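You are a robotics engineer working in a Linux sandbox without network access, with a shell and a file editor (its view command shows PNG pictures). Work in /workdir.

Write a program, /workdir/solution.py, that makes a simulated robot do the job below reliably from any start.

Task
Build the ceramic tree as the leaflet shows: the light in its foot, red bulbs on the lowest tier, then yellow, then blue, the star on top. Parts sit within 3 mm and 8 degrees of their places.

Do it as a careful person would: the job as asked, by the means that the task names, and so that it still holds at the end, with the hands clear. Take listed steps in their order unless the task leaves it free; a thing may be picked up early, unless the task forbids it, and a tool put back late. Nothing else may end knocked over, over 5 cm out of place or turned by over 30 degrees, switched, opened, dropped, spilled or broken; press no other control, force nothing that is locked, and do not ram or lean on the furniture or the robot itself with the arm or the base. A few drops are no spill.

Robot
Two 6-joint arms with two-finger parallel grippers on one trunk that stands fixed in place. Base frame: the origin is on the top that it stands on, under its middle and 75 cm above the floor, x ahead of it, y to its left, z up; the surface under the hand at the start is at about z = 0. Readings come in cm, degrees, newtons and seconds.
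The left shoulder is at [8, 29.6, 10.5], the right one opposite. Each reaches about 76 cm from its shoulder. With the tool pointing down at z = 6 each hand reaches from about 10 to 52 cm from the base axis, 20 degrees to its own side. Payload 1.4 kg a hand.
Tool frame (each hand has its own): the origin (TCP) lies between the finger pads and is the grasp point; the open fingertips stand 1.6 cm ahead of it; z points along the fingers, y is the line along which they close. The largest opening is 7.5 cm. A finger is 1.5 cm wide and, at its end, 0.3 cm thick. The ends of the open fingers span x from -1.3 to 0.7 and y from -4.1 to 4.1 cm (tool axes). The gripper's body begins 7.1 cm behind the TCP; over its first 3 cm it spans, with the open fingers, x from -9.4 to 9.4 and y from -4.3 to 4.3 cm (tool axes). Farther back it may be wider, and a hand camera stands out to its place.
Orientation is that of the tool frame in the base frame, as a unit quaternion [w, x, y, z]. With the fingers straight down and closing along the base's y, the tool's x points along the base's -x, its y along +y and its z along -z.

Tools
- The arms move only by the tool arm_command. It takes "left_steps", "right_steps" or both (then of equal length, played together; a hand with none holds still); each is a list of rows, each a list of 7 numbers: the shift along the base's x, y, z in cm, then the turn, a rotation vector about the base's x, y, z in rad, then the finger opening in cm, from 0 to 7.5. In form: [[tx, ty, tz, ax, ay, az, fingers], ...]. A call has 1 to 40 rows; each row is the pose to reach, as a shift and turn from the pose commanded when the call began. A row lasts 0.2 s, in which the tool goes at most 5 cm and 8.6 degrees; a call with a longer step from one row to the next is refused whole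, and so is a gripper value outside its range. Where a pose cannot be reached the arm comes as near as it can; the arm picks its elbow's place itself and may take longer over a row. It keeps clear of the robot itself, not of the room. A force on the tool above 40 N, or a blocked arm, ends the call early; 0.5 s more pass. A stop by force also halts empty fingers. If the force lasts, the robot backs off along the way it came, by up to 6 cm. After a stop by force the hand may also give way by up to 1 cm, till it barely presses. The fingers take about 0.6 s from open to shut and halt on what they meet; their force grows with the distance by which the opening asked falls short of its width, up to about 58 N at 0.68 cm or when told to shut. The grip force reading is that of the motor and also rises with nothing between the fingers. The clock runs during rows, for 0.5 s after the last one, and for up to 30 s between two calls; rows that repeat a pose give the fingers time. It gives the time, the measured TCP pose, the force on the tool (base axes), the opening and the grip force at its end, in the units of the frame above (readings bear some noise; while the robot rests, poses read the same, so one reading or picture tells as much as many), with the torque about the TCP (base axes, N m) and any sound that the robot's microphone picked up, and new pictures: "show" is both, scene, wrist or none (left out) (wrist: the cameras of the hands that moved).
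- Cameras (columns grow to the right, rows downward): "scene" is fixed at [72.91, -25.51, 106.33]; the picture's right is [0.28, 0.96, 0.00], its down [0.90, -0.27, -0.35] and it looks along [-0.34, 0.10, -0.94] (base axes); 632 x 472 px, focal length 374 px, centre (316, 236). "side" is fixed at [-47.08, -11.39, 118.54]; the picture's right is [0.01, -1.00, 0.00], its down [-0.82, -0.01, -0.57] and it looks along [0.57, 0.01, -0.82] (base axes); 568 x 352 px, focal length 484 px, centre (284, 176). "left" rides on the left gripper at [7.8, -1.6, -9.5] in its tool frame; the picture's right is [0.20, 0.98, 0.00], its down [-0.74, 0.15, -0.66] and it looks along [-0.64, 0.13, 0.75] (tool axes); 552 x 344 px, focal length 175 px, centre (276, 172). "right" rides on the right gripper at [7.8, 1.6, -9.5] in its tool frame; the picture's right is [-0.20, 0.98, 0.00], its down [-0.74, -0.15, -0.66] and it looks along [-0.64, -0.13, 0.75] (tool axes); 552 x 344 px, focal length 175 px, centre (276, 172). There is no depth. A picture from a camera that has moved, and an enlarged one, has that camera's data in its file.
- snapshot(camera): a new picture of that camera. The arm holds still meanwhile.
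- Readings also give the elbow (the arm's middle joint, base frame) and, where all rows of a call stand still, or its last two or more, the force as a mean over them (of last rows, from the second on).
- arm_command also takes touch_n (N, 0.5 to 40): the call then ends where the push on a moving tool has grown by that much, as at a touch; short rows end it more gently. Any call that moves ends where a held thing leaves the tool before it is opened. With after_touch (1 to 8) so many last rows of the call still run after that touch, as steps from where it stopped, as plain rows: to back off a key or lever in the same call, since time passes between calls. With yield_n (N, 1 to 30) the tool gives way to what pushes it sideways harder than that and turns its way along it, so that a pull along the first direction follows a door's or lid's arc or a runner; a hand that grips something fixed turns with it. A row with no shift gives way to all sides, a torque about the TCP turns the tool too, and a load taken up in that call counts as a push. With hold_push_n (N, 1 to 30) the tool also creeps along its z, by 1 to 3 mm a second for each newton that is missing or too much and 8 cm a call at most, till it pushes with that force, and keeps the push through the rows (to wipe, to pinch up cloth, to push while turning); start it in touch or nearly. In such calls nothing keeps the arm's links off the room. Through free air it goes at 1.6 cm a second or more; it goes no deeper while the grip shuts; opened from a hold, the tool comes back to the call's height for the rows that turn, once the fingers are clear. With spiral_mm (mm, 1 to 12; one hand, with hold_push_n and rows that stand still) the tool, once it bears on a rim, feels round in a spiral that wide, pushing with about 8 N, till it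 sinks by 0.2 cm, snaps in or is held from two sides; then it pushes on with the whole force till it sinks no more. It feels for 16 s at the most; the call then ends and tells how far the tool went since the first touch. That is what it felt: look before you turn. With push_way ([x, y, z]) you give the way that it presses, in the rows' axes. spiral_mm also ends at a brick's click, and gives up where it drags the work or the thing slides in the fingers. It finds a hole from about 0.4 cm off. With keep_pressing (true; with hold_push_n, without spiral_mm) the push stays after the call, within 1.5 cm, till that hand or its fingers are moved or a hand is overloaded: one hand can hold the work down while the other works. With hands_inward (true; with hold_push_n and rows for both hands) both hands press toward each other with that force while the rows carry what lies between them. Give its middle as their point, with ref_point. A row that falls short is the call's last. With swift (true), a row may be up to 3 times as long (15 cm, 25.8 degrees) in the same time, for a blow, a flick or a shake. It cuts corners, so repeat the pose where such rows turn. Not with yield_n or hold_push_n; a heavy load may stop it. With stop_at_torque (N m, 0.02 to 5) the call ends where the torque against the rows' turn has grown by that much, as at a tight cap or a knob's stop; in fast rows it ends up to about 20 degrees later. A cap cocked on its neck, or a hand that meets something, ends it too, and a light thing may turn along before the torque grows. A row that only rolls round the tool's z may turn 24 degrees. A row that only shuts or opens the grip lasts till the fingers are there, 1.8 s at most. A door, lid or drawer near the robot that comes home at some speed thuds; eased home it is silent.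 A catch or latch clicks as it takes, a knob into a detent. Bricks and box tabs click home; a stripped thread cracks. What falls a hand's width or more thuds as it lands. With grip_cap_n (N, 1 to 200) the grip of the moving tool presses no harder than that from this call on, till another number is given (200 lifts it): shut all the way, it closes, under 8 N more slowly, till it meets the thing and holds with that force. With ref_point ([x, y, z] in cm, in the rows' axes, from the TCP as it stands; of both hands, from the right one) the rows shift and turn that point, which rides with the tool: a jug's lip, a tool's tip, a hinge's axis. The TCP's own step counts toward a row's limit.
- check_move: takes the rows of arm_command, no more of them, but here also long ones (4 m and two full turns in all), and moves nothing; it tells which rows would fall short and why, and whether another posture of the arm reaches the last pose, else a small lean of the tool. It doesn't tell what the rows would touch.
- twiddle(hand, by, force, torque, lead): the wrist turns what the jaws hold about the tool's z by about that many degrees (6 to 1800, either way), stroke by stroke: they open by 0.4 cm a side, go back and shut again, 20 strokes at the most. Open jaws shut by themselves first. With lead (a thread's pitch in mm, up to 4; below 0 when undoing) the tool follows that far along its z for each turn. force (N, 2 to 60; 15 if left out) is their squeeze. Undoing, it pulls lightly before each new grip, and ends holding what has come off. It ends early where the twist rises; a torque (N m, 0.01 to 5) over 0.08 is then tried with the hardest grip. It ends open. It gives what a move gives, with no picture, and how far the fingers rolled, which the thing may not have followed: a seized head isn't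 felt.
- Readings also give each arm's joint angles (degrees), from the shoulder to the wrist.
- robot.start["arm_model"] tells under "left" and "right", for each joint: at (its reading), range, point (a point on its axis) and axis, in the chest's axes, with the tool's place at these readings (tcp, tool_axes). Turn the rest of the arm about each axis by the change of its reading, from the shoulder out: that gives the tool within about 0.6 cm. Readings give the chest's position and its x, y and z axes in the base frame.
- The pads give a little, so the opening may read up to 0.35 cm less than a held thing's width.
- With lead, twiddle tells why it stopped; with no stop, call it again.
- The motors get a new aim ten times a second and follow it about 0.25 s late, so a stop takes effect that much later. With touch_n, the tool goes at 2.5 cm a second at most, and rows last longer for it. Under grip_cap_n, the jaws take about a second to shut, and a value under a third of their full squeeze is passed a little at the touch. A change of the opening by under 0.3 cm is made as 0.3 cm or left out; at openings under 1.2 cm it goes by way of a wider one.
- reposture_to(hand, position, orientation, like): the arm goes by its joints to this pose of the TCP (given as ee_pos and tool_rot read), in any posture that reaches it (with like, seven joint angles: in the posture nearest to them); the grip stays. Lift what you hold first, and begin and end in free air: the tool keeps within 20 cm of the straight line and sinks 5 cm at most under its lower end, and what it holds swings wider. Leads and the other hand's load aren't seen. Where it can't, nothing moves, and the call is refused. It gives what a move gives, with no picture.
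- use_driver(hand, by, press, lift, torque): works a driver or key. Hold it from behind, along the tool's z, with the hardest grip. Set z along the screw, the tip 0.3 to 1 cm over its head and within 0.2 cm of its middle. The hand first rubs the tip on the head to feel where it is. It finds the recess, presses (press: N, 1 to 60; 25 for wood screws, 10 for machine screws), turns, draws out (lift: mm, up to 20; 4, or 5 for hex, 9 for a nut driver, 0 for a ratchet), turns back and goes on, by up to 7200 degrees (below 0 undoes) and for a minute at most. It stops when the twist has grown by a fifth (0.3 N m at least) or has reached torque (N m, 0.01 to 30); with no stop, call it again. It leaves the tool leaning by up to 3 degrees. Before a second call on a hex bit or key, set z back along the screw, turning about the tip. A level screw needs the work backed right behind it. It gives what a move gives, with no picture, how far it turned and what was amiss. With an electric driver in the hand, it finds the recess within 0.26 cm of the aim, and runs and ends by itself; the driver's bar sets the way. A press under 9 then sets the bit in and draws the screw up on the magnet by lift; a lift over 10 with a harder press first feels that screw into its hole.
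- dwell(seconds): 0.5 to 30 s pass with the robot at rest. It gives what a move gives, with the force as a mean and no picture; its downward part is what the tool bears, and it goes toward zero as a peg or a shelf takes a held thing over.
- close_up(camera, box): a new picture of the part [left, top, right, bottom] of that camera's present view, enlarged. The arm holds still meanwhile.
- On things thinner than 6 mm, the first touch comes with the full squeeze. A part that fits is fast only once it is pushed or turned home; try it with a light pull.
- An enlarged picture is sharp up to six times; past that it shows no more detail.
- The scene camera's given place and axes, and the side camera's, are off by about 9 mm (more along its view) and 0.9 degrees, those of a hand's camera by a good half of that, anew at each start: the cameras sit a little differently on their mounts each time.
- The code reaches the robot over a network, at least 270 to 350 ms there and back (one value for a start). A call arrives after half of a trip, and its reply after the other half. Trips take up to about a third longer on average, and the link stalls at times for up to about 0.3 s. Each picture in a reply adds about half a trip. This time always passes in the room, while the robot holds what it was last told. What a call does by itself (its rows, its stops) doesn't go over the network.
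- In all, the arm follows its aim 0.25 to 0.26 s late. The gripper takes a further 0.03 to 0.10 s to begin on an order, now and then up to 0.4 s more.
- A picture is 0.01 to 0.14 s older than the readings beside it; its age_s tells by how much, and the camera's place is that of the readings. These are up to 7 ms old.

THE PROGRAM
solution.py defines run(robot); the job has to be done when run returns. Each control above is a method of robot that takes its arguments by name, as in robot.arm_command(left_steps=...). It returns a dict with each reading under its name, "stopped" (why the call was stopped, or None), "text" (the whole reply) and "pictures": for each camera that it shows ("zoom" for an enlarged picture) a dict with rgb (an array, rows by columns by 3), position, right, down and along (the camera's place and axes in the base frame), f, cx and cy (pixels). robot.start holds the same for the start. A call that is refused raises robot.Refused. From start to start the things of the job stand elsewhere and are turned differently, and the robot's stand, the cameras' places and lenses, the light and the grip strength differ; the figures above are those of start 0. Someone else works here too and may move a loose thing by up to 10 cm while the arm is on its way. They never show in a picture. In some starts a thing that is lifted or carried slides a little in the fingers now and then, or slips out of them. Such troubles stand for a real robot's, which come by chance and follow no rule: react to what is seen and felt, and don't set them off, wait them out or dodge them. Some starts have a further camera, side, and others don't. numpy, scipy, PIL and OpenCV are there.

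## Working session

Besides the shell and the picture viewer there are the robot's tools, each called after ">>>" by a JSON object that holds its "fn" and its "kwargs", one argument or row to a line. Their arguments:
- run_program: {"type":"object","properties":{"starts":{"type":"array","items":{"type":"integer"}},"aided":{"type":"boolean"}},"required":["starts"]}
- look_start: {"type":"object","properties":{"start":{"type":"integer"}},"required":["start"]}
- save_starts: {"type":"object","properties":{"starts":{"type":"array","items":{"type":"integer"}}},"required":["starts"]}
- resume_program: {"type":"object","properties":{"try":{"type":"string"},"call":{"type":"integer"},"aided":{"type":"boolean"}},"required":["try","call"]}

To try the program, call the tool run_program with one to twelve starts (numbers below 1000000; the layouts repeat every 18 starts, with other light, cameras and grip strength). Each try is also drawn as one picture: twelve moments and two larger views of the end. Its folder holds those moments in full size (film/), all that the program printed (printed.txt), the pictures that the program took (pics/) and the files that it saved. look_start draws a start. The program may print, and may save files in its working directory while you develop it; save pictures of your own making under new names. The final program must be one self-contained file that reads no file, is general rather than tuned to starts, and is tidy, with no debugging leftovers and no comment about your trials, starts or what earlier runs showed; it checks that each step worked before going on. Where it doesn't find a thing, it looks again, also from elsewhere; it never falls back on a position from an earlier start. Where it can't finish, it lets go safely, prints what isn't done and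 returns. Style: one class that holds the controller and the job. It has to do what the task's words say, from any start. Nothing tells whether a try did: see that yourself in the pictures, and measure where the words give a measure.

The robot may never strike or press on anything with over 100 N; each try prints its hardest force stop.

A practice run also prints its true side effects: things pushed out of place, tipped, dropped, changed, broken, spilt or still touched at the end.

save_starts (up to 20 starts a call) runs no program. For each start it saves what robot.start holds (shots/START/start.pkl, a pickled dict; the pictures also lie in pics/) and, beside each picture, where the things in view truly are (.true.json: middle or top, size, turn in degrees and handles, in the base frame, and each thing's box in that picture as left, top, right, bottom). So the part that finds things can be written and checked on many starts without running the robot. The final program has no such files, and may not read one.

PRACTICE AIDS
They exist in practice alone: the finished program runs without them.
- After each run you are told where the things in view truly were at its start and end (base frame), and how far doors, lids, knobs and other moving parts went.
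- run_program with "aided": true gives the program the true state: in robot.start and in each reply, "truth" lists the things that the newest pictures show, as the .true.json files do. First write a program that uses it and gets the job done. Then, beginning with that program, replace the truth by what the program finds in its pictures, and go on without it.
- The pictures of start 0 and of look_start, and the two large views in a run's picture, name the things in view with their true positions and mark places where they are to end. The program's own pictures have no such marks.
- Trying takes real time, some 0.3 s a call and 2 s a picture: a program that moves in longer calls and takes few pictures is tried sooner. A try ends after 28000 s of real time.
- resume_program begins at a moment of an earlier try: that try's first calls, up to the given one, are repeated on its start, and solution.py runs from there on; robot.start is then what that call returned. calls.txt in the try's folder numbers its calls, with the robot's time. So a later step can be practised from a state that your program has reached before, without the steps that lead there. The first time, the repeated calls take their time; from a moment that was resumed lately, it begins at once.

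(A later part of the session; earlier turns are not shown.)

```bash
cd /workdir && cat dev/p3_filter.py dev/p4_vision.py
```

```text
# ---------------------------------------------------------------- the builder

SLOTS = 56
LEG = 6.0
ANYWHERE = 40.0
TILTS = np.arange(-90, 91, 7.5) * DEG
JOINT_OFFSET = np.array([1.2, 1.5, 1.5, 3.0, 1.5, 3.0]) * DEG
JOINT_PLAY, DRIFT = 0.12 * DEG, 0.06 * DEG
BASE_OFFSET = (0.6, 0.6, 0.3)
GROUND = np.array([(x, y, 1.0) for x in range(-8, 86, 4) for y in range(-72, 73, 4)])


def spread_of(tilt, yaw, across, along):
    """The covariance of a twist from deviations in degrees and cm, about and along x, y and z."""
    return np.diag([tilt * DEG, tilt * DEG, yaw * DEG, across, across, along]) ** 2


def slack(part, tilt, slide):
    """The covariance of a part that may have pivoted and slid between the fingers."""
    carry = adjoint(shift(z=part.grip + 0.4))
    return carry @ spread_of(tilt, tilt / 2 if part.period else 0.1, slide, slide) @ carry.T


def picture_pose(picture):
    pose = shift(*picture['position'])
    pose[:3, :3] = Rotation.from_matrix(np.c_[picture['right'], picture['down'], picture['along']]).as_matrix()
    return pose


def reading_pose(reply, name):
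    pose = shift(*reply[name + '_ee_pos'])
    pose[:3, :3] = Rotation.from_quat(np.roll(reply[name + '_tool_rot'], -1)).as_matrix()
    return pose


class TreeBuilder:
    """Keeps an estimate of the scene, steers the arms by it and does the job.

    A step that goes wrong raises RuntimeError; the job then recovers and plans anew.
    """

    def __init__(self, robot):
        self.robot = robot
        self.spread = np.zeros((6 * SLOTS, 6 * SLOTS))
        self.arms, self.cameras, self.things = [], [], []
        self.dice = np.random.default_rng(0)
        self.places, self.last_loss = [(6.0, -30.0), (6.0, 30.0)], (30.0, 0.0)
        for name, side in (('left', 1), ('right', -1)):
            self.add_arm(name, side)
        for name, picture in robot.start['pictures'].items():
            arm = next((arm for arm in self.arms if arm.name == name), None)
            given = inverse(reading_pose(robot.start, name)) @ picture_pose(picture) if arm else picture_pose(picture)
            camera = self.add(self.cameras, given, spread_of(0.4, 0.4, 0.4, 0.8) * (1 if arm else 5), arm,
                              name=name, given=given.copy(), picture=picture, gains=white_balance(picture['rgb']))
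            if arm:
                arm.camera = camera
                self.read_picture(arm, picture)

    # ------------------------------------------------------------ the estimate

    def add(self, group, pose, spread, parent=None, **traits):
        """Takes a body into the filter; its pose is told in its parent's frame."""
        taken = {body.slot + k for body in self.arms + self.cameras + self.things for k in range(body.own.shape[1])}
        slot = min(set(range(6 * SLOTS)) - taken)
        body = SimpleNamespace(identity=object(), slot=slot, pose=pose, parent=parent, own=np.eye(6, len(spread)),
                               **traits)
        self.spread[self.span(body)] = self.spread[:, self.span(body)] = 0
        self.loosen(body, spread)
        group.append(body)
        return body

    def add_arm(self, name, side):
        """An arm's errors are lasting and passing ones of its joints, and those of its base's place."""
        mount = np.array([6.0, 30.0 * side, 0.0])
        reading = solve_joints(mount, reading_pose(self.robot.start, name))
        spread = np.diag(np.r_[JOINT_OFFSET, [JOINT_PLAY] * 6, BASE_OFFSET] ** 2)
        arm = self.add(self.arms, None, spread, name=name, mount=mount, errors=np.zeros(15), reading=reading,
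                       command=reading.copy(), rest=reading, sag=np.zeros(6), barred=[], held=None, opening=7.5,
                       sums=np.eye(6, 7) * (0, 0, 0, 0.1, 0.1, 0.1, 0))
        self.read(arm, self.robot.start)

    def add_thing(self, kind, pose, spread):
        return self.add(self.things, pose, spread, kind=kind, model=MODELS[kind], solids=MODELS[kind].solids,
                        seat=None, sightings=0, failures=0)

    def forget(self, thing):
        for guest in self.guests(thing):
            self.forget(guest)
        self.things.remove(thing)

    def lose(self, thing):
        """Forgets a part that has gone, but for the place from which to seek it."""
        self.last_loss = self.world(thing)[:2, 3]
        self.forget(thing)

    def guests(self, host):
        return [thing for thing in self.things if thing.parent is host]

    def root(self, thing):
        """The thing at the bottom of a stack."""
        return self.root(thing.parent) if thing.parent in self.things else thing

    def one(self, kind):
        """The best known thing of a kind, or None."""
        return max((thing for thing in self.things if thing.kind == kind), default=None,
                   key=lambda thing: (thing.seat is not None, len(self.guests(thing)), thing.sightings))

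    @staticmethod
    def span(body):
        return slice(body.slot, body.slot + body.own.shape[1])

    def world(self, body):
        return np.eye(4) if body is None else self.world(body.parent) @ body.pose

    def rates(self, body):
        """How a body's pose, in its own frame, depends on the filter's errors."""
        if body is None:
            return np.zeros((6, 6 * SLOTS))
        rates = adjoint(inverse(body.pose)) @ self.rates(body.parent)
        rates[:, self.span(body)] += body.own
        return rates

    def relation(self, frame, body):
        """A body's pose in another's frame, with its rates and its covariance."""
        pose = inverse(self.world(frame)) @ self.world(body)
        rates = self.rates(body) - adjoint(inverse(pose)) @ self.rates(frame)
        return pose, rates, rates @ self.spread @ rates.T

    def loosen(self, body, spread):
        self.spread[self.span(body), self.span(body)] += spread

    def nudge(self, body, twist):
        """Moves a body's estimate; its errors turn along with its frame."""
        step = motion(twist)
        body.pose = body.pose @ step
        back = np.kron(np.eye(2), step[:3, :3].T)
        self.spread[self.span(body)] = back @ self.spread[self.span(body)]
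        self.spread[:, self.span(body)] = self.spread[:, self.span(body)] @ back.T

    def absorb(self, rates, spread, change, information):
        """The Kalman step, from the change that a picture has made to one relative pose."""
        cross = self.spread @ rates.T
        step = cross @ np.linalg.solve(spread, change)
        self.spread -= cross @ np.linalg.solve(np.eye(6) + information @ spread, information) @ cross.T
        self.spread = (self.spread + self.spread.T) / 2
        for arm in self.arms:
            arm.errors += step[self.span(arm)]
            self.refresh(arm)
        for body in self.cameras + self.things:
            self.nudge(body, step[self.span(body)])

    def rehome(self, thing, parent, pose, kept, spread):
        """Hands a thing over to a new parent at a new pose; the kept projection of its error stays."""
        rates = kept @ self.relation(parent, thing)[1]
        self.spread[self.span(thing)] = rates @ self.spread
        self.spread[:, self.span(thing)] = self.spread @ rates.T
        thing.parent, thing.pose = parent, pose
        self.loosen(thing, spread)

    def take_over(self, arm, thing):
        """Makes a part that the fingers have closed on, and so centred, a part of the hand."""
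        pose = self.relation(arm, thing)[0]
        pose[1, 3] -= apply(pose, [Z * thing.model.grip])[0, 1]
        self.rehome(thing, arm, pose, np.eye(6), slack(thing.model, 3, 0.07))
        arm.held = thing

    def hand_over(self, thing, host, seat):
        """Takes a part that was let go of to be near its seat."""
        self.rehome(thing, host, seat, np.zeros((6, 6)), spread_of(3, 3 if thing.model.period else 0.1, 0.15, 0.3))

    def pin(self, thing, seat):
        """Counts on a part's being in its seat, within the play that it has there."""
        offset = twist_of(inverse(thing.pose) @ seat)
        _, rates, spread = self.relation(thing.parent, thing)
        play = spread_of(2 if thing.model.pegged else 0.4, 3, 0.04 if thing.parent else 1.0, 0.03)
        self.absorb(rates, spread, spread @ np.linalg.solve(spread + play, offset), np.linalg.inv(play))

    def doubt(self, frame, body):
        """How well a body's place in another's frame is known, in cm."""
        return np.sqrt(np.trace(self.relation(frame, body)[2][3:, 3:]))

    def refresh(self, arm):
        arm.joints, arm.base = arm.reading + arm.errors[:6] + arm.errors[6:12], arm.mount + arm.errors[12:]
        arm.frames = links(arm.base, arm.joints)
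        arm.pose = arm.frames[6]
        axes = np.array([sign * frame[:3, axis] for frame, (axis, sign) in zip(arm.frames, JOINT_AXES)])
        screws = np.c_[axes, np.cross(arm.frames[:6, :3, 3], axes)].T
        arm.own = adjoint(inverse(arm.pose)) @ np.c_[screws, screws, np.eye(6)[:, 3:]]

    def track(self, arm, pose):
        """Takes in a reading of the tool; the farther a joint has moved, the less its error is known."""
        reading = solve_joints(arm.mount, pose)
        moved = abs(reading - arm.reading)
        kept = np.r_[np.ones(6), np.exp(-(moved + 0.2 * moved.max()) / (4 * DEG)), np.ones(3)]
        self.spread[self.span(arm)] *= kept[:, None]
        self.spread[:, self.span(arm)] *= kept
        self.loosen(arm, np.diag((1 - kept ** 2) * JOINT_PLAY ** 2 + (np.arange(15) < 6) * moved.max() * DRIFT ** 2))
        arm.reading, arm.errors = reading, arm.errors * kept
        self.refresh(arm)

    def read(self, arm, reply):
        arm.told, arm.width = reading_pose(reply, arm.name), reply[arm.name + '_grip_width']
        arm.solids = fingers(max(arm.width, 0.0)) + GRIPPER
        self.track(arm, arm.told)

    def read_picture(self, arm, picture):
        """Takes in a hand camera's place, which is steadier than the tool's reading but off by a constant shift."""
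        seen, rows = picture_pose(picture), np.c_[arm.told[:3, :3], np.eye(3)]
        arm.sums += rows.T @ np.c_[rows, seen[:3, 3] - arm.told[:3, 3]]
        arm.camera.given[:3, 3], offset = np.linalg.solve(arm.sums[:, :6], arm.sums[:, 6]).reshape(2, 3)
        self.track(arm, shift(*-offset) @ seen @ inverse(arm.camera.given))

    # ------------------------------------------------------------ seeing

    def scene(self, frame=None, without=()):
        """All that may hide something, as (pose, solids) in a body's frame."""
        back = inverse(self.world(frame))
        scene = [(self.world(body), body.solids) for body in self.things + self.arms if body not in without]
        scene += [pair for arm in self.arms for pair in zip(arm.frames, LIMBS)] + [(np.eye(4), STAND)]
        return [(back @ pose, solids) for pose, solids in scene]

    def shoot(self, camera, centre=None, zoom=1.0):
        """A new picture, enlarged about a pixel of the camera's whole view."""
        size = np.array(camera.picture['rgb'].shape[1::-1])
        if zoom > 1.1:
            half = size / zoom / 2
            centre = np.clip(centre, half, size - half)
            corners = [int(value) for value in np.r_[centre - half, centre + half].round()]
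            picture = self.robot.close_up(camera=camera.name, box=corners)['pictures']['zoom']
        else:
            picture = self.robot.snapshot(camera=camera.name)['pictures'][camera.name]
        if camera.parent:
            self.read_picture(camera.parent, picture)
        return SimpleNamespace(camera=camera, picture=picture, planes={})

    def in_sight(self, view, points, border=0.0, without=()):
        """Which points of the world show in a picture, at least border cm from its edge."""
        local = apply(inverse(self.world(view.camera)), points)
        room = border * view.picture['f'] / np.maximum(local[:, 2:], 1.0)
        free = cast(np.zeros(3), local, self.scene(view.camera, without))[0] > length(local)
        return free & (local[:, 2] > 1) & in_frame(view.picture, project(view.picture, local), room)

    def stray(self, view, thing):
        """How far a thing may lie to the side of the line of sight on which it is expected, in cm."""
        pose, _, spread = self.relation(view.camera, thing)
        ray = pose[:3, 3] @ pose[:3, :3] / length(pose[:3, 3])
        return np.sqrt(max(np.trace(spread[3:, 3:]) - ray @ spread[3:, 3:] @ ray, 0))

    def sights(self, view, body):
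        """What a fit of a body needs: its expected pose with rates and covariance, its solids and the scene."""
        expected, rates, spread = self.relation(view.camera, body)
        distance = length(expected[:3, 3])
        ray = expected[:3, 3] @ expected[:3, :3] / distance
        size = view.picture['f'] / distance * (3.0 if body in self.arms else max(body.model.radius, 2.0))
        warp, blur = (np.hypot(0.003, 0.5 / size), 0.012) if view.camera.parent else (0.05, 0.1)
        spread = spread + spread_of(1.5 * warp / DEG, 0.25, blur, blur)
        spread[3:, 3:] += (warp * distance) ** 2 * np.outer(ray, ray)
        sharp = view.picture['f'] / distance > 15
        solids = [piece for piece in body.solids if sharp or piece.paint != 'crease']
        return SimpleNamespace(expected=expected, rates=rates, spread=spread, solids=solids, sharp=sharp,
                               scene=self.scene(view.camera, [body]))

    def settle(self, view, body, sights, pose):
        """Fits a body from a pose near the true one and lets the filter learn from it.

        True where the picture bears it out, False where it speaks against it, None where it can't tell.
        """
        fit = fit_outline(view.picture, pose, sights.expected, sights.spread, sights.solids, sights.scene)
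        if fit is None:
            return None
        change = twist_of(inverse(sights.expected) @ fit.pose)
        if fit.share < 0.3 or change @ np.linalg.solve(sights.spread, change) > 40:
            return False
        if fit.share < 0.62:
            return None
        self.absorb(sights.rates, sights.spread, change, fit.information)
        return True

    def locate(self, view, body):
        """Looks for a known body within its uncertainty; the answer is that of settle."""
        sights = self.sights(view, body)
        spread, turns = sights.spread, [0.0]
        if spread[2, 2] > (9 * DEG) ** 2:
            turns = np.arange(-45, 45, 11.25) * DEG
            turns = turns[(turns ** 2 < 7 * spread[2, 2]) & (abs(turns) <= body.model.period / 2 + DEG)]
            turns = turns if sights.sharp or body.kind != 'foot' else [0.0]
            spread = spread - np.outer(spread[2], spread[2]) * (1 - (4 * DEG) ** 2 / spread[2, 2]) / spread[2, 2]
        tries = [(*sweep_outline(view.picture, sights.expected @ turn(2, angle), spread, sights.solids,
                                 sights.scene, view.planes), angle) for angle in turns]
        pose, _, angle = max(tries, key=lambda found: found[1] - 0.01 * abs(found[2]))
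        if angle:
            self.nudge(self.root(body), angle * np.eye(6)[2])
            sights = self.sights(view, body)
        found = self.settle(view, body, sights, pose)
        if angle and not found:
            self.nudge(self.root(body), -angle * np.eye(6)[2])
        return found

    def follow_up(self, view, thing):
        """Locates a thing that matters now, allowing that it may have been shifted or have slid."""
        root = self.root(thing)
        held = [slack(root.model, 8 * size, 0.3 * size) for size in (0, 1, 2.5)] if root.parent else []
        for extra in held or (0, self.resting_spread(root, 0.6)):
            before = self.spread.copy()
            self.loosen(root, extra)
            if self.locate(view, thing):
                return True
            self.spread = before
        return False

    def study(self, view, targets=()):
        """Updates all that a picture shows, big things first; tells whether the targets were found."""
        found, back = [], inverse(self.world(view.camera))
        for thing in sorted(self.things, key=lambda thing: (thing not in targets, -thing.model.bulk)):
            if thing in targets:
                found.append(self.follow_up(view, thing))
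                thing.sightings += bool(found[-1])
            elif thing in self.things and thing.kind != 'leaflet':
                self.review(view, thing, apply(back @ self.world(thing), [Z * thing.model.height / 2])[0])
        self.discover(view)
        return all(found)

    def review(self, view, thing, middle):
        """Updates a bystander, or drops it where it plainly isn't any more."""
        size = thing.model.radius * view.picture['f'] / max(middle[2], 1.0)
        if middle[2] < 3 or size < 4 or not in_frame(view.picture, project(view.picture, middle), -size):
            return
        doubt = self.stray(view, thing)
        if doubt > 0.5 + thing.model.bulk:
            return
        found = self.locate(view, thing)
        thing.sightings += bool(found)
        if found is False and thing.parent is None and not self.guests(thing):
            axis = apply(self.world(thing), np.outer((0.2, 0.6, 1.0), Z) * thing.model.height)
            if self.in_sight(view, axis, thing.model.radius + doubt, [thing]).all():
                self.forget(thing)

    @staticmethod
    def resting_spread(thing, across):
        """The doubt about a thing that rests somewhere, free to have moved across the table."""
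        upright, leaning = thing.pose[2, 2] > 0.9, thing.pose[2, 3] > 0.3
        yaw = 0.1 if upright and not thing.model.period else 12
        tilt = 5 if leaning else 0.15 if thing.model.radius > 1 else 1
        carry = adjoint(inverse(thing.pose) @ shift(*thing.pose[:3, 3]))
        return carry @ spread_of(tilt, yaw, across, 0.12 if leaning else 0.02) @ carry.T

    def on_table(self, points, margin=0.0):
        """Which points lie before the wall and within an arm's length."""
        near = np.min([length(points[:, :2] - arm.base[:2]) for arm in self.arms], 0) < 85
        sheet = self.one('leaflet')
        if sheet is None:
            return near
        depth = apply(inverse(sheet.pose), points)[:, 0]
        return near & (depth < WALL - margin) & (depth > WALL - TABLE_DEPTH + margin)

    def discover(self, view):
        """Takes the coloured patches that nothing known accounts for as new things."""
        for colour, mask in colour_masks(view.picture['rgb'] * view.camera.gains).items():
            hulls = [hull for hull in blobs(mask) if in_frame(view.picture, hull, 2).all()]
            for hull in hulls:
                eye = self.world(view.camera)
                pixels = (hull[::1 + len(hull) // 8] * 2 + middle_of(hull)) / 3
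                rays = unproject(view.picture, pixels) @ eye[:3, :3].T
                if (rays[:, 2] > -0.15 * length(rays)).any():
                    continue
                ground = eye[:3, 3] - rays * eye[2, 3] / rays[:, 2:]
                if not self.on_table(ground).any():
                    continue
                depth, paint = cast(eye[:3, 3], rays, self.scene(without=[self.one('board')]))
                if np.mean(depth < length(ground - eye[:3, 3])) < 0.3:
                    self.recognise(view, colour, hull)
        if self.one('board') is None and self.one('star'):
            self.find_board(view, self.one('star'))

    def guesses(self, view, colour, hull):
        """The kinds and poses whose outline is most like a patch, as (likeness, kind, pose)."""
        eye, board = self.world(view.camera), self.one('board')
        ray = eye[:3, :3] @ unproject(view.picture, middle_of(hull))
        guesses = []
        for kind, part in MODELS.items():
            for rest in part.rests if part.colour == colour else ():
                middle = apply(rest, part.tinted).mean(0)
                pose = shift(*(eye[:3, 3] + ray * (middle[2] - eye[2, 3]) / ray[2] - middle)) @ rest
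                if board and kind != 'star' and gaps(pose[None, :3, 3], np.zeros(1), board.pose, board.solids[:1], 1) <= 0.01:
                    rise = BOARD_TOP - (PEG if part.depth == PEG and rest[2, 2] > 0.9 else 0)
                    pose = shift(*(ray * rise / ray[2])) @ pose
                shadow = hull_of(project(view.picture, apply(inverse(eye) @ pose, part.tinted)))
                offset = unproject(view.picture, middle_of(shadow)) @ eye[:3, :3].T
                height = pose[2, 3] - rest[2, 3] + middle[2] - eye[2, 3]
                pose = shift(*(ray / ray[2] - offset / offset[2]) * height) @ pose
                guesses.append((likeness(hull, shadow), kind, pose))
        guesses.sort(key=lambda guess: -guess[0])
        return [guess for guess in guesses[:6] if guess[0] > max(0.5, guesses[0][0] - 0.15)]

    def recognise(self, view, colour, hull):
        back, scene, best = inverse(self.world(view.camera)), self.scene(view.camera), None
        for overlap, kind, pose in self.guesses(view, colour, hull):
            probe = SimpleNamespace(pose=pose, model=MODELS[kind])
            solids = [piece for piece in probe.model.solids if piece.paint != 'crease']
            found, score = sweep_outline(view.picture, back @ pose, self.resting_spread(probe, 0.2), solids, scene,
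                                         view.planes)
            score += overlap + 0.05 * pose[2, 2]
            if best is None or score > best[0]:
                best = score, kind, probe, found
        if best is None or len(self.things) > SLOTS - 10:
            return
        _, kind, probe, found = best
        for other in self.things:
            apart = length(self.world(other)[:3, 3] - probe.pose[:3, 3])
            if other.kind == kind and apart < 1.0 + 3 * self.stray(view, other):
                return
        thing = self.add_thing(kind, probe.pose, self.resting_spread(probe, ANYWHERE))
        sights = self.sights(view, thing)
        sights.solids = [piece for piece in sights.solids if piece.paint != 'crease']
        if not self.settle(view, thing, sights, found):
            return self.forget(thing)
        self.places.append(thing.pose[:2, 3])
        if kind == 'foot':
            self.loosen(thing, spread_of(0, 30, 0, 0))

    def find_leaflet(self, view):
        """Tries each green patch as each of the leaflet's drawings, with the sheet turned every way."""
        eye, sheet = self.world(view.camera), MODELS['leaflet']
        masks = colour_masks(view.picture['rgb'] * view.camera.gains)
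        rays = [eye[:3, :3] @ unproject(view.picture, middle_of(hull)) for hull in blobs(masks['green'])]
        poses = [shift(*(eye[:3, 3] + ray * (mark[2] - eye[2, 3]) / ray[2])) @ turn(2, np.arange(-120, 120, 3) * DEG)
                 @ shift(*-mark) for ray in rays if ray[2] < -0.1 for mark in sheet.green]
        poses = np.concatenate(poses + [shift(2 * TABLE_DEPTH)[None]])
        poses = poses[inverse(poses)[:, 0, 3] < -10]

        def share(mask, marks):
            pixels = project(view.picture, apply(inverse(eye) @ poses, marks))
            return (np.sqrt(sample(cv2.blur(np.float32(mask), (3, 3)), pixels)) * in_frame(view.picture, pixels)).mean(1)

        pale = cv2.erode(np.uint8(masks['white'] | masks['green']), np.ones((3, 3)))
        score = (share(masks['green'], sheet.green) * share(masks['white'], sheet.white)
                 * (1 - share(pale, sheet.neither)) ** 0.5)
        best = poses[score.argmax()]
        rivals = (length(poses[:, :3, 3] - best[:3, 3]) > 6) | (abs(wrap(yaw_of(poses) - yaw_of(best))) > 15 * DEG)
        if score.max() > max(0.33, 1.4 * score[rivals].max(initial=0)):
            found, _ = sweep_outline(view.picture, inverse(eye) @ best, spread_of(1.5, 3, 1.5, 0.7), sheet.solids,
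                                     self.scene(view.camera), view.planes)
            thing = self.add_thing('leaflet', best, spread_of(1.5, 12, ANYWHERE, 0.7))
            self.settle(view, thing, self.sights(view, thing), found)

    def find_board(self, view, star):
        """Seeks the pattern of holes that lies around the star."""
        board, best = MODELS['board'], (0.3, None)
        if star.parent or star.pose[2, 2] < 0.9:
            return
        back, scene = inverse(self.world(view.camera)), self.scene(view.camera)
        for angle in np.arange(-1, 2) * 10 * DEG:
            for side in (-QUARTER, QUARTER):
                pose = shift(*star.pose[:2, 3]) @ turn(2, yaw_of(star.pose) + side + angle)
                found, score = sweep_outline(view.picture, back @ pose, spread_of(0.1, 3, 0.2, 0.05), board.solids,
                                             scene, view.planes)
                if score > best[0]:
                    best = score, found, pose
        if best[1] is not None:
            thing = self.add_thing('board', best[2], spread_of(0.1, 12, ANYWHERE, 0.05))
            if not self.settle(view, thing, self.sights(view, thing), best[1]):
                return self.forget(thing)
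            for other in [other for other in self.things if other.kind.endswith('bulb') and other.parent is None]:
                if gaps(other.pose[None, :3, 3], np.zeros(1), thing.pose, board.solids[:1], 2) < 1:
                    self.forget(other)

    def survey(self):
        """Pictures of the fixed cameras that cover the table, tile by tile."""
        for camera in [camera for camera in self.cameras if camera.parent is None]:
            local = apply(inverse(camera.pose), GROUND[self.on_table(GROUND)])
            pixels = project(camera.picture, local)
            left = in_frame(camera.picture, pixels, 2) & (local[:, 2] > 0)
            zoom = np.clip(9 * np.median(local[:, 2]) / camera.picture['f'], 1.2, 4)
            half = np.array(camera.picture['rgb'].shape[1::-1]) / zoom / 2
            covers = (abs(pixels[:, None] - pixels) < 0.8 * half).all(-1)
            while left.sum() > 8:
                best = covers[:, left].sum(1).argmax()
                left &= ~covers[best]
                yield self.shoot(camera, pixels[best], zoom)

    def look(self, arm, targets, points=None, margin=1.0):
        """Studies a picture of the hand's camera, enlarged to hold some points (or the whole view)."""
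        camera, centre, zoom = arm.camera, None, 1.0
        if points is not None:
            local = apply(inverse(self.world(camera)), points)
            pixels = project(camera.picture, local)
            room = margin * camera.picture['f'] / np.maximum(local[:, 2:], 3)
            low, high = (pixels - room).min(0), (pixels + room).max(0)
            centre, zoom = (low + high) / 2, min(4.0, *(camera.picture['rgb'].shape[1::-1] / (high - low)))
        return self.study(self.shoot(camera, centre, zoom), targets)
```

```bash
cd /workdir && cat dev/p5_motion.py dev/p6_job.py
```

```text
    # ------------------------------------------------------------ moving

    def send(self, arm, rows, **options):
        """Plays rows of commanded joint angles."""
        for chunk in np.array_split(rows, 1 + (len(rows) - 1) // 24):
            start, poses = tool_pose(arm.mount, arm.command), tool_pose(arm.mount, chunk)
            turns = Rotation.from_matrix(poses[:, :3, :3] @ start[:3, :3].T).as_rotvec()
            steps = np.c_[poses[:, :3, 3] - start[:3, 3], turns, np.full(len(chunk), arm.opening)]
            reply = self.robot.arm_command(**{arm.name + '_steps': steps.tolist()}, **options)
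            self.read(arm, reply)
            short = 'out of reach' in reply['text'] and length(arm.told[:3, 3] - poses[-1, :3, 3]) > 0.7
            arm.command = (arm.reading if reply['stopped'] or short else chunk[-1]).copy()
            if short:
                arm.barred.append(rows[-1])
                raise RuntimeError(f'the {arm.name} arm falls short')
            if reply['stopped']:
                raise RuntimeError(f"the {arm.name} arm was stopped: {reply['stopped']}")
            if self.has_lost(arm):
                raise RuntimeError(f'the {arm.held.kind} has slipped out')

    @staticmethod
    def has_lost(arm):
        return arm.held is not None and arm.width < 0.5 * arm.held.model.width

    def follow(self, arm, path, free=True, **options):
        """Drives an arm through rows of true joint angles, leading each joint by what its friction holds back.

        What a move through free air falls short by is allowed for in the moves that follow.
        """
        aims = path + arm.reading - arm.joints
        busy = np.ptp(aims, axis=0) > 0.05 * DEG
        ways = np.sign(np.diff(aims, axis=0))
        self.send(arm, np.where(busy, aims + JOINT_LAG * np.vstack([ways[0], ways]), arm.command), **options)
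        miss = (arm.reading - aims[-1]) * busy * free
        allowance = miss * (0.9 - 0.4 / (1 + (miss / (0.2 * DEG)) ** 2))
        arm.command, arm.sag = arm.command + allowance, arm.sag + allowance

    def line(self, arm, goal, step):
        """Rows of true joint angles that take the tool straight to a pose."""
        twist = twist_of(inverse(arm.pose) @ goal)
        path = solve_joints(arm.base, np.array([arm.pose @ motion(twist * share) for share in np.arange(7) / 6]))
        if joint_margin(path[-1] - arm.errors[:6]) < -0.5 * DEG:
            raise RuntimeError(f"a pose is out of the {arm.name} arm's reach")
        return spaced(arm.base, path, step, 6.5 * DEG)

    def slide(self, arm, goal, step=1.2, free=True):
        self.follow(arm, self.line(arm, goal, step), free)

    def alight(self, arm, goal):
        """Comes down on a pose with every joint on the move, so that friction acts alike each time."""
        end, above = solve_joints(arm.base, np.array([goal, shift(z=0.8) @ goal]))
        back = np.where(above - end > 1e-6, 1, -1) * np.clip(abs(above - end), 1.3 * JOINT_LAG, 4 * DEG)
        lead_in = self.line(arm, tool_pose(arm.base, end + 0.95 * back), 1.2)
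        self.follow(arm, np.vstack([lead_in, end + np.outer((1, 0.66, 0.33, 0), back)]))

    def highest(self, arm, pose, height):
        """A pose raised by up to that height, as far as the arm can follow."""
        poses = shift(z=np.linspace(0, height, 13)) @ pose
        reached = joint_margin(solve_joints(arm.base, poses) - arm.errors[:6]) > DEG
        return poses[np.cumprod(reached[1:]).sum()]

    def lift(self, arm, height):
        self.slide(arm, self.highest(arm, arm.pose, height))

    def grip(self, arm, force):
        arm.opening, arm.sag = 0.0, np.zeros(6)
        self.send(arm, arm.command[None], grip_cap_n=force)

    def release(self, arm, opening):
        """Opens the fingers and takes the strain off the joints, so that the hand stays where it is."""
        arm.command = arm.command - arm.sag * (arm.held is not None)
        arm.opening, arm.held = min(opening, 7.5), None
        self.send(arm, arm.reading[None])

    def clearances(self, arm, joints, opening, load=None):
        """For each row of joint angles the gap to the table, to the robot and to each thing, up to 4 cm."""
        frames = links(arm.base, joints)
        balls = hand_balls(opening, arm.camera.pose[:3, 3])
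        if load:
            filling = part_balls(load.model)
            balls = np.vstack([balls, np.c_[apply(load.pose, filling[:, :3]), filling[:, 3]]])
        hand, limbs = apply(frames[:, 6], balls[:, :3]), limb_balls(frames)
        centres, radii = np.concatenate([hand, limbs], 1), np.r_[balls[:, 3], np.full(limbs.shape[1], 5.5)]
        other = self.arms[arm is self.arms[0]]
        parked = links(other.base, other.rest)
        obstacles = [(self.world(thing), thing.solids) for thing in self.things if thing is not arm.held]
        obstacles += [(np.eye(4), KEEP_OUT), (parked[0], PLINTH), *zip(parked, LIMBS), (parked[6], other.solids)]
        return np.array([(centres[..., 2] - radii).min(1)]
                        + [gaps(hand, balls[:, 3] + 3 - 2 * k, frames[:, k], LIMBS[k], 4) for k in (0, 1)]
                        + [gaps(centres, radii, pose, solids, 4) for pose, solids in obstacles])

    def strain(self, arm, poses, opening, focus=None, rise=0.0, room=0.0):
        """What tool poses cost: much near joint limits and things or with the focus hidden, endless if impossible."""
        joints = solve_joints(arm.base, np.stack([poses, shift(z=rise) @ poses]))
        readings = joints - arm.errors[:6]
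        leeway = np.minimum(readings - JOINT_RANGE[0], JOINT_RANGE[1] - readings).min(0)
        lenses = apply(poses, [arm.camera.pose[:3, 3]])[..., 0, :]
        possible = (leeway.min(-1) > 1.5 * DEG) & (lenses[..., 2] > 1)
        for barred in arm.barred:
            possible &= (abs(readings - barred).max(-1) > 12 * DEG).all(0)
        cost = np.full(possible.shape, np.inf)
        if possible.any():
            gap = np.minimum(self.clearances(arm, joints[0][possible], opening) - room, 3)
            cost[possible] = ((8 * DEG / leeway[possible]).sum(1) + 1.5 * (1 - poses[possible][:, 2, 2] ** 2)
                              + np.where(gap > 0.03, 0.6 / (abs(gap) + 0.1) - 0.6 / 3.1, np.inf).sum(0))
            if focus is not None:
                scene = [(self.world(thing), thing.solids) for thing in self.things if thing is not arm.held]
                for point in focus + 0.7 * turn(2, TURNS[::8])[:, :3, 0]:
                    rays = lenses[possible] - point
                    cost[possible] += 3 * (cast(point, rays, scene + [(np.eye(4), STAND)])[0] < length(rays))
        return cost

    def travel(self, arm, goal, opening=None):
        """Takes the tool to a pose by the shortest free route, with the other arm parked."""
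        self.park(self.arms[arm is self.arms[0]])
        self.route(arm, solve_joints(arm.base, goal), opening)

    def route(self, arm, goal, opening=None):
        opening = arm.opening if opening is None else opening
        width = arm.width if arm.held else max(opening, arm.width)
        ends = np.array([arm.joints, goal])
        lifts = np.array([(0, 0, 0, 0, 0, 0), (0, -7, 0, 0, 0, 0), (0, -15, -3, 0, 0, 0), (0, -30, -5, 0, 0, 0)]) * DEG
        folded = np.array([0, -20, 95, 60, 0, 0]) * DEG
        vias = [np.clip([*(end + lifts), folded + end * (1, 0, 0, 0, 0, 1)], *JOINT_RANGE) for end in ends]
        paths = [np.array([ends[0], first, second, ends[1]]) for first in vias[0] for second in vias[1]]
        paths.sort(key=lambda path: length(np.diff(path, axis=0) * (3, 3, 2, 1, 1, 1)).sum())
        at_ends = self.clearances(arm, ends, width, arm.held)
        wanted = np.r_[7.0, 1.0, 1.0, np.full(len(at_ends) - 3, min(3.5, 2.0 + self.doubt(None, arm)))][:, None]
        for path in paths:
            joints = spaced(arm.base, path, 1.5, 7 * DEG)
            steps = np.arange(len(joints))
            needed = np.minimum(wanted, np.minimum(at_ends[:, :1] + 0.25 * steps, at_ends[:, 1:] + 0.25 * steps[::-1]))
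            if (self.clearances(arm, joints, width, arm.held) > needed - 0.4).all():
                arm.opening = opening
                if arm.held:
                    self.loosen(arm.held, slack(arm.held.model, 0.7, 0.02))
                return self.follow(arm, spaced(arm.base, path, 2.6 if arm.held else 3.6, 6.5 * DEG))
        raise RuntimeError(f'the {arm.name} arm has no free route')

    def park(self, arm):
        """Raises a hand out of the other's way."""
        if abs(arm.joints - arm.rest).max() > 10 * DEG:
            self.route(arm, arm.rest)

    def choose_rest(self, arm):
        swings = np.arange(-40, 41, 10) * DEG
        postures = np.outer(swings, np.eye(6)[0]) + np.array([0, -25, 75, 65, 0, 0]) * DEG
        room = np.minimum(self.clearances(arm, postures, 7.5)[3:].min(0), 3.9)
        arm.rest = postures[(room + 0.5 * swings * np.sign(arm.base[1])).argmax()]

    def viewpoints(self, arm, target, distances):
        """Tool poses from which the hand's camera has a point in the free half of its view, with their costs."""
        camera = arm.camera
        ray = camera.pose[:3, :3] @ unproject(camera.picture, (camera.picture['cx'], 0.55 * camera.picture['cy']))
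        ahead = camera.pose[:3, 3] + np.outer(distances, ray / length(ray))
        attitudes = attitude(TURNS[:, None], np.arange(0, 51, 12.5) * DEG).reshape(-1, 1, 4, 4)
        poses = (shift(*target) @ attitudes @ shift(*-ahead.T)).reshape(-1, 4, 4)
        cost = self.strain(arm, poses, 7.5, target, room=2.5) + 0.08 * np.tile(distances, len(attitudes))
        return poses, np.where(poses[:, 2, 3] > 10, cost, np.inf)

    # ------------------------------------------------------------ exploring

    def explore(self):
        """Finds the leaflet and the parts, and learns the errors of both arms."""
        for camera in self.cameras:
            if camera.parent is None and self.one('leaflet') is None:
                self.find_leaflet(SimpleNamespace(camera=camera, picture=camera.picture, planes={}))
        for arm, swing in itertools.product(self.arms[::-1], (0, 35, -35)):
            if self.one('leaflet') is None:
                self.route(arm, np.array([swing, -20, 90, 65, 0, 0]) * DEG)
                self.find_leaflet(self.shoot(arm.camera))
        for arm in self.arms:
            self.choose_rest(arm)
            self.park(arm)
        for view in self.survey():
            self.study(view)
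        for arm in self.arms:
            self.attempt(self.calibrate, arm)
        self.search(*KIT)

    def calibrate(self, arm):
        """Looks at the big things near an arm from several sides, and at its own fingers."""
        marks = [thing for thing in self.things if thing.model.colour in ('green', 'white')]
        marks.sort(key=lambda thing: abs(length(thing.pose[:3, 3] - arm.base) - 35) - 4 * thing.model.radius)
        headings = []
        for mark, opening in zip(marks[:2] * 3, (7.5, 4.5, 2.0)):
            if self.visit(self.top_of(mark), (24, 32, 42), headings, [arm], opening):
                self.locate(self.shoot(arm.camera, np.array(arm.camera.picture['rgb'].shape[1::-1]) / 2, 3.0), arm)
                self.look(arm, [])

    def top_of(self, thing):
        """A point just above a thing."""
        corners = self.outline_points(thing)
        return np.r_[(corners.min(0) + corners.max(0))[:2] / 2, corners[:, 2].max() + 0.2]

    def outline_points(self, thing):
        return apply(self.world(thing), thing.model.corners)

    def visit(self, point, distances, headings=None, arms=None, opening=None):
        """Brings the camera with the best view to a point, from a heading not yet in the list; gives its arm."""
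        headings, options = [] if headings is None else headings, []
        for arm in arms or [arm for arm in self.arms if arm.held is None]:
            poses, cost = self.viewpoints(arm, point, distances)
            cost += sum(2 + 2 * np.cos(yaw_of(poses) - heading) for heading in headings)
            options.append((cost.min(), arm, poses[cost.argmin()]))
        cost, arm, pose = min(options, key=lambda option: option[0])
        if not np.isfinite(cost):
            return None
        headings.append(yaw_of(pose))
        self.travel(arm, pose, opening)
        return arm

    def inspect(self, thing):
        """Looks closely at a thing, from another side too if need be; tells whether it is there."""
        headings = []
        for _ in range(2):
            arm = self.visit(self.top_of(thing), (20, 26, 34), headings)
            if arm and self.look(arm, [thing], self.outline_points(thing), 3):
                return True
        return False

    def loose(self, kind):
        return [thing for thing in self.things if thing.kind == kind and thing.seat is None]

    def views(self):
        """Ever more laborious pictures: from where the hands are, from the fixed cameras, then from all around."""
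        for arm in self.arms:
            if abs(arm.joints - arm.rest).max() > 10 * DEG:
                yield self.shoot(arm.camera)
                self.park(arm)
        spots = GROUND[self.on_table(GROUND, 2)]
        worth = np.exp(-length(spots[:, None, :2] - np.array(self.places)).min(1) / 8)
        worth *= 1 + 4 * np.exp(-length(spots[:, :2] - self.last_loss) / 12)
        seen = np.zeros(len(spots), bool)
        for view in self.survey():
            seen |= self.in_sight(view, spots, 3)
            yield view
        worth[seen] *= 0.25
        for _ in range(16):
            target = spots[(worth * ((length(spots[:, None] - spots) < 14) @ worth)).argmax()]
            worth[length(spots - target) < 7] *= 0.1
            arm = self.visit(target, (26, 34, 44))
            if arm:
                view = self.shoot(arm.camera)
                worth[self.in_sight(view, spots, 3) & (length(spots - arm.pose[:3, 3]) < 28)] *= 0.1
                yield view

    def search(self, *kinds):
        """Looks the table over until loose parts of these kinds show, as many of each as are named."""
        views = self.views()
        while missing := [kind for kind in kinds if len(self.loose(kind)) < kinds.count(kind)]:
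            view = next(views, None)
            if view is None:
                raise LookupError(f'no {missing[0]} is to be seen')
            self.study(view)
```

```bash
cd /workdir && cat dev/p7_plan.py dev/p8_hands.py
```

```text
    # ------------------------------------------------------------ planning

    @staticmethod
    def turns_for(pose, period):
        """The turns about its own axis at which a part at a pose can be gripped."""
        return np.arange(0, 2 * np.pi - DEG, period or (np.pi if pose[2, 2] < 0.5 else TURNS[1]))

    def grips(self, part, pose, turns, gape, focus):
        """The cost of having the hand on a part at a pose, by arm, tilt and turn."""
        poses = grasp(part, pose @ turn(2, turns), TILTS[:, None])
        return np.array([self.strain(arm, poses, part.width + gape, focus, part.depth + 3) for arm in self.arms])

    def stations(self, part, host, pose, seat=None):
        """A place where a part may be put, once for each way that it may be turned there."""
        place = self.world(host) @ pose
        focus = place[:3, 3] + Z * ((part.depth if host else 0) + 0.3) if part.radius < 2.5 else None
        if seat is None:
            turns, ways = TURNS, round(part.period / TURNS[1]) if part.period >= QUARTER else 1
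            costs = self.grips(part, place, turns, GAPE, focus)
            costs = [costs[..., way::ways].min(-1) for way in range(ways)]
        else:
            turns, ways = TURNS[::6] if part.period else TURNS, 1
            costs = [np.max([self.grips(part, place, turns + key * part.period, part.parting, focus).min(-1)
                             for key in range(part.keys)], 0)]
        end_on = 3 * np.exp(-(TILTS / DEG + 39) ** 2 / 18 ** 2) * part.pegged
        return [SimpleNamespace(host=host, pose=pose, seat=seat, turns=turns[way::ways], focus=focus,
                                costs=costs[way] + end_on, onward=np.inf if seat is None else 0.0)
                for way in range(ways)]

    def free_spots(self, radius, moving):
        """Bare places of the table among those where things have stood, with the room around each."""
        spots = GROUND[self.on_table(GROUND, radius + 2)]
        edges = ConvexHull(self.places).equations
        spots = spots[(spots[:, :2] @ edges[:, :2].T + edges[:, 2]).max(1) < 2]
        obstacles = [(self.world(thing), thing.solids) for thing in self.things if thing is not moving]
        obstacles += [(np.eye(4), STAND)] + [(arm.frames[0], LIMBS[0]) for arm in self.arms]
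        room = np.min([gaps(spots[:, None], np.zeros(1), *pair, radius + 6) for pair in obstacles], 0) - radius
        return spots[room > 1.5, :2], room[room > 1.5]

    def stops(self, thing):
        """Places where a part may wait to be taken in another way or by the other hand."""
        part, board, stops = thing.model, self.one('board'), []
        if board and part.pegged:
            others = np.array([self.world(other)[:3, 3] for other in self.things if other not in (thing, board)])
            for hole in shift(*board.model.holes[::2].T, BOARD_TOP - part.depth):
                if length(others - (board.pose @ hole)[:3, 3]).min() > 3:
                    stops += self.stations(part, board, hole)
        if stops:
            return stops
        spots, room = self.free_spots(max(part.radius, 2.0), thing)
        reach = np.array([length(spots - arm.base[:2]) - 33 for arm in self.arms]) ** 2 / 20
        chosen = {k for weights in ((1, 0), (0, 1), (1, 1)) for k in np.argsort(weights @ reach - room)[:3]}
        return [stop for k in chosen for stop in self.stations(part, None, shift(*spots[k]))]

    def first_grips(self, thing):
        """The cost of taking a part where it is, by arm and tilt; past failures shuffle the choice."""
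        pose, part = self.world(thing), thing.model
        if thing.parent in self.arms:
            offs = abs(TILTS - np.arccos(-thing.pose[2, 2]) * np.sign(-thing.pose[0, 2]))
            return np.where(np.outer([arm is thing.parent for arm in self.arms], offs == offs.min()), 0.0, np.inf)
        costs = self.grips(part, pose, self.turns_for(pose, part.period), GAPE, self.top_of(thing)).min(-1)
        return costs + thing.failures * (1 + 2 * self.dice.random(costs.shape))

    def plan(self, things, goals):
        """The first leg of the cheapest way from one of some parts to one of some stations.

        A part that has failed to go in as it is held is put down first.
        """
        if not goals:
            return None
        starts = np.array([self.first_grips(thing) for thing in things])
        stuck = things[0].parent in self.arms and things[0].failures > 1

        def cheapest(stations):
            totals = starts[:, None] + [station.costs + station.onward for station in stations]
            return totals.min(), *np.unravel_index(totals.argmin(), totals.shape)

        stations = goals
        if stuck or cheapest(goals)[0] > 2 * LEG:
            stops = self.stops(things[starts.min((1, 2)).argmin()])
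            for _ in range(3):
                ahead = np.min([station.costs + station.onward for station in goals + stops], 0)
                for stop in stops:
                    stop.onward = LEG + (stop.costs + ahead).min()
            stations = stops if stuck and stops else goals + stops
        total, thing, station, arm, tilt = cheapest(stations)
        if not np.isfinite(total):
            return None
        return SimpleNamespace(thing=things[thing], station=stations[station], arm=self.arms[arm], tilt=TILTS[tilt],
                               cost=total)
    # ------------------------------------------------------------ picking and placing

    def steer(self, arm, move, goal, look, tolerance):
        """Moves to the pose that goal() gives and corrects by sight till the tool is there."""
        for attempt in range(7):
            move(arm, goal())
            if not look():
                raise RuntimeError(f'the {arm.name} hand has lost sight of its work')
            miss = goal()[:3, 3] - arm.pose[:3, 3]
            if length(miss[:2]) < tolerance + 0.02 * attempt and abs(miss[2]) < 0.12 + tolerance + 0.04 * attempt:
                return
        raise RuntimeError(f'the {arm.name} arm does not come to its aim')

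    def pick(self, arm, thing, tilt):
        """Takes a part, lifts it and sees how it sits in the fingers."""
        part, opening = thing.model, min(7.5, thing.model.width + GAPE)

        def look():
            return self.look(arm, [thing], self.outline_points(thing), 1.2)

        for attempt in range(3):
            pose = self.world(thing)
            turns = self.turns_for(pose, part.period)
            poses = grasp(part, pose @ turn(2, turns), tilt)
            cost = self.strain(arm, poses, opening, self.top_of(thing), 3)
            cost += 0.3 * Rotation.from_matrix((inverse(arm.pose) @ poses)[:, :3, :3]).magnitude()
            if not np.isfinite(cost.min()):
                raise RuntimeError(f'the {thing.kind} cannot be gripped that way')
            self.nudge(thing, turns[cost.argmin()] * np.eye(6)[2])
            above = self.highest(arm, poses[cost.argmin()], 6)
            if attempt and length(twist_of(inverse(arm.pose) @ above) * (8, 8, 8, 1, 1, 1)) < 2.5:
                break
            self.travel(arm, above, opening)
            if not self.look(arm, [thing]) and not look():
                self.lose(thing)
                self.look(arm, [])
                raise RuntimeError(f'the {thing.kind} is not where it was')
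        clear = self.top_of(thing)[2] - above[2, 3] + 7.4
        for height, tolerance in ((clear, 0.3), (0.0, 0.13)):
            self.steer(arm, self.slide, lambda: self.highest(arm, grasp(part, self.world(thing), tilt), height), look,
                       tolerance)
        self.grip(arm, part.force)
        if not -0.5 < arm.width - part.width < 0.3:
            self.release(arm, opening)
            raise RuntimeError(f'the fingers have missed the {thing.kind}')
        self.take_over(arm, thing)
        self.lift(arm, 6)
        look()

    def put(self, arm, station):
        """Brings the held part to a station, lets it go there and makes sure that it sits."""
        thing, part, host = arm.held, arm.held.model, station.host
        keyed, error = part.keys > 1 and station.seat is not None, np.zeros(3)
        for attempt in range(8 if keyed else 5):
            if keyed or not attempt:
                seat = self.approach(arm, station, not attempt)
            height = self.lower(arm, host, seat, error)
            if height < 0.2 + 0.1 * part.depth:
                break
            self.lift(arm, 1.2)
            self.loosen(thing, slack(part, 2, 0.04))
            error = np.r_[self.dice.normal(size=2) * 0.05 * (attempt // part.keys), 0]
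            if keyed:
                self.nudge(thing, part.period * np.eye(6)[2])
            elif part.pegged:
                ray = self.world(thing)[:3, 3] - self.world(arm.camera)[:3, 3]
                error[:2] += np.clip(0.7 * ray[:2] / ray[2] * (part.depth - 0.07 - height), -0.17, 0.17)
        else:
            raise RuntimeError(f'the {thing.kind} does not go into its place')
        self.release(arm, part.width + part.parting)
        self.hand_over(thing, host, seat)
        self.lift(arm, part.height - part.grip + 2)
        self.confirm(arm, thing, seat)
        thing.seat = station.seat

    def approach(self, arm, station, first):
        """Brings the held part over a station, turned the handiest way; gives its seat there."""
        thing, part, host = arm.held, arm.held.model, station.host
        depth = part.depth if host else 0.0
        seats = station.pose @ turn(2, station.turns)
        poses = self.world(host) @ seats @ inverse(thing.pose)
        cost = self.strain(arm, poses, part.width + part.parting, station.focus, depth + 2)
        if not np.isfinite(cost.min()):
            raise RuntimeError(f'the {thing.kind} cannot be put down as it is held')
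        seat, pose = seats[cost.argmin()], poses[cost.argmin()]
        if host and first and part.radius > 2.5:
            asides = shift(z=depth + 4) @ pose @ shift(y=np.array([-1, 1]) * (part.radius + 5))
            cost = self.strain(arm, asides, part.width)
            if np.isfinite(cost.min()):
                self.travel(arm, asides[cost.argmin()])
                self.behold(arm, [host, thing])
        self.travel(arm, self.highest(arm, self.world(host) @ seat @ inverse(thing.pose), depth + 4))
        self.behold(arm, self.work(thing, host), self.work_points(thing, host, seat) if host else None)
        return seat

    def behold(self, arm, targets, points=None):
        """Makes sure of the held part and of its host, which is sought anew if it has gone."""
        if self.look(arm, targets, points, 3) or self.look(arm, targets):
            return
        if len(targets) > 1 and self.look(arm, targets[1:]):
            self.refind(targets[0])
        raise RuntimeError(f'the {arm.name} hand does not see its work')

    @staticmethod
    def work(thing, host):
        """What has to show while a part is steered; a wide one hides its host."""
        return [host, thing] if host and thing.model.radius < 2.5 else [thing]

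    def work_points(self, thing, host, seat):
        """What a picture has to hold while a part is steered to a seat."""
        around = apply(self.world(host) @ seat, [(x, y, thing.model.depth) for x in (-3, 3) for y in (-3, 3)])
        return np.vstack([self.outline_points(thing), around])

    def lower(self, arm, host, seat, error):
        """Steers the held part over a seat, allowing for an error of the eye, and lowers it.

        Gives the height above the seat at which it has come to a stand.
        """
        thing = arm.held
        depth = thing.model.depth if host else 0.0

        def look():
            return self.look(arm, self.work(thing, host), self.work_points(thing, host, seat), 1.2)

        def height():
            return self.world(thing)[2, 3] - (self.world(host) @ seat)[2, 3]

        def hover():
            return shift(*Z * (depth + 0.45) - error) @ self.world(host) @ seat @ inverse(thing.pose)

        self.steer(arm, self.alight if host else self.slide, hover, look, 0.07 if host else 0.5)
        self.probe(thing, host, seat, 'aligned')
        self.slide(arm, shift(z=-height() - 0.2) @ arm.pose, 0.3, free=False)
        self.probe(thing, host, seat, 'down')
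        return height()

    def confirm(self, arm, thing, seat):
        """Sees that a part just let go of sits where it should."""
        if not self.look(arm, [thing], self.outline_points(thing), 2) and not self.inspect(thing):
            self.lose(thing)
            raise RuntimeError(f'the {thing.kind} has not stayed in its place')
        self.probe(thing, thing.parent, seat, 'released')
        offset = twist_of(inverse(thing.pose) @ seat)
        if length(offset[:2]) > 7 * DEG or length(offset[3:]) > (0.4 if thing.parent else 1.0):
            raise RuntimeError(f'the {thing.kind} does not sit right')
        self.pin(thing, seat)
```

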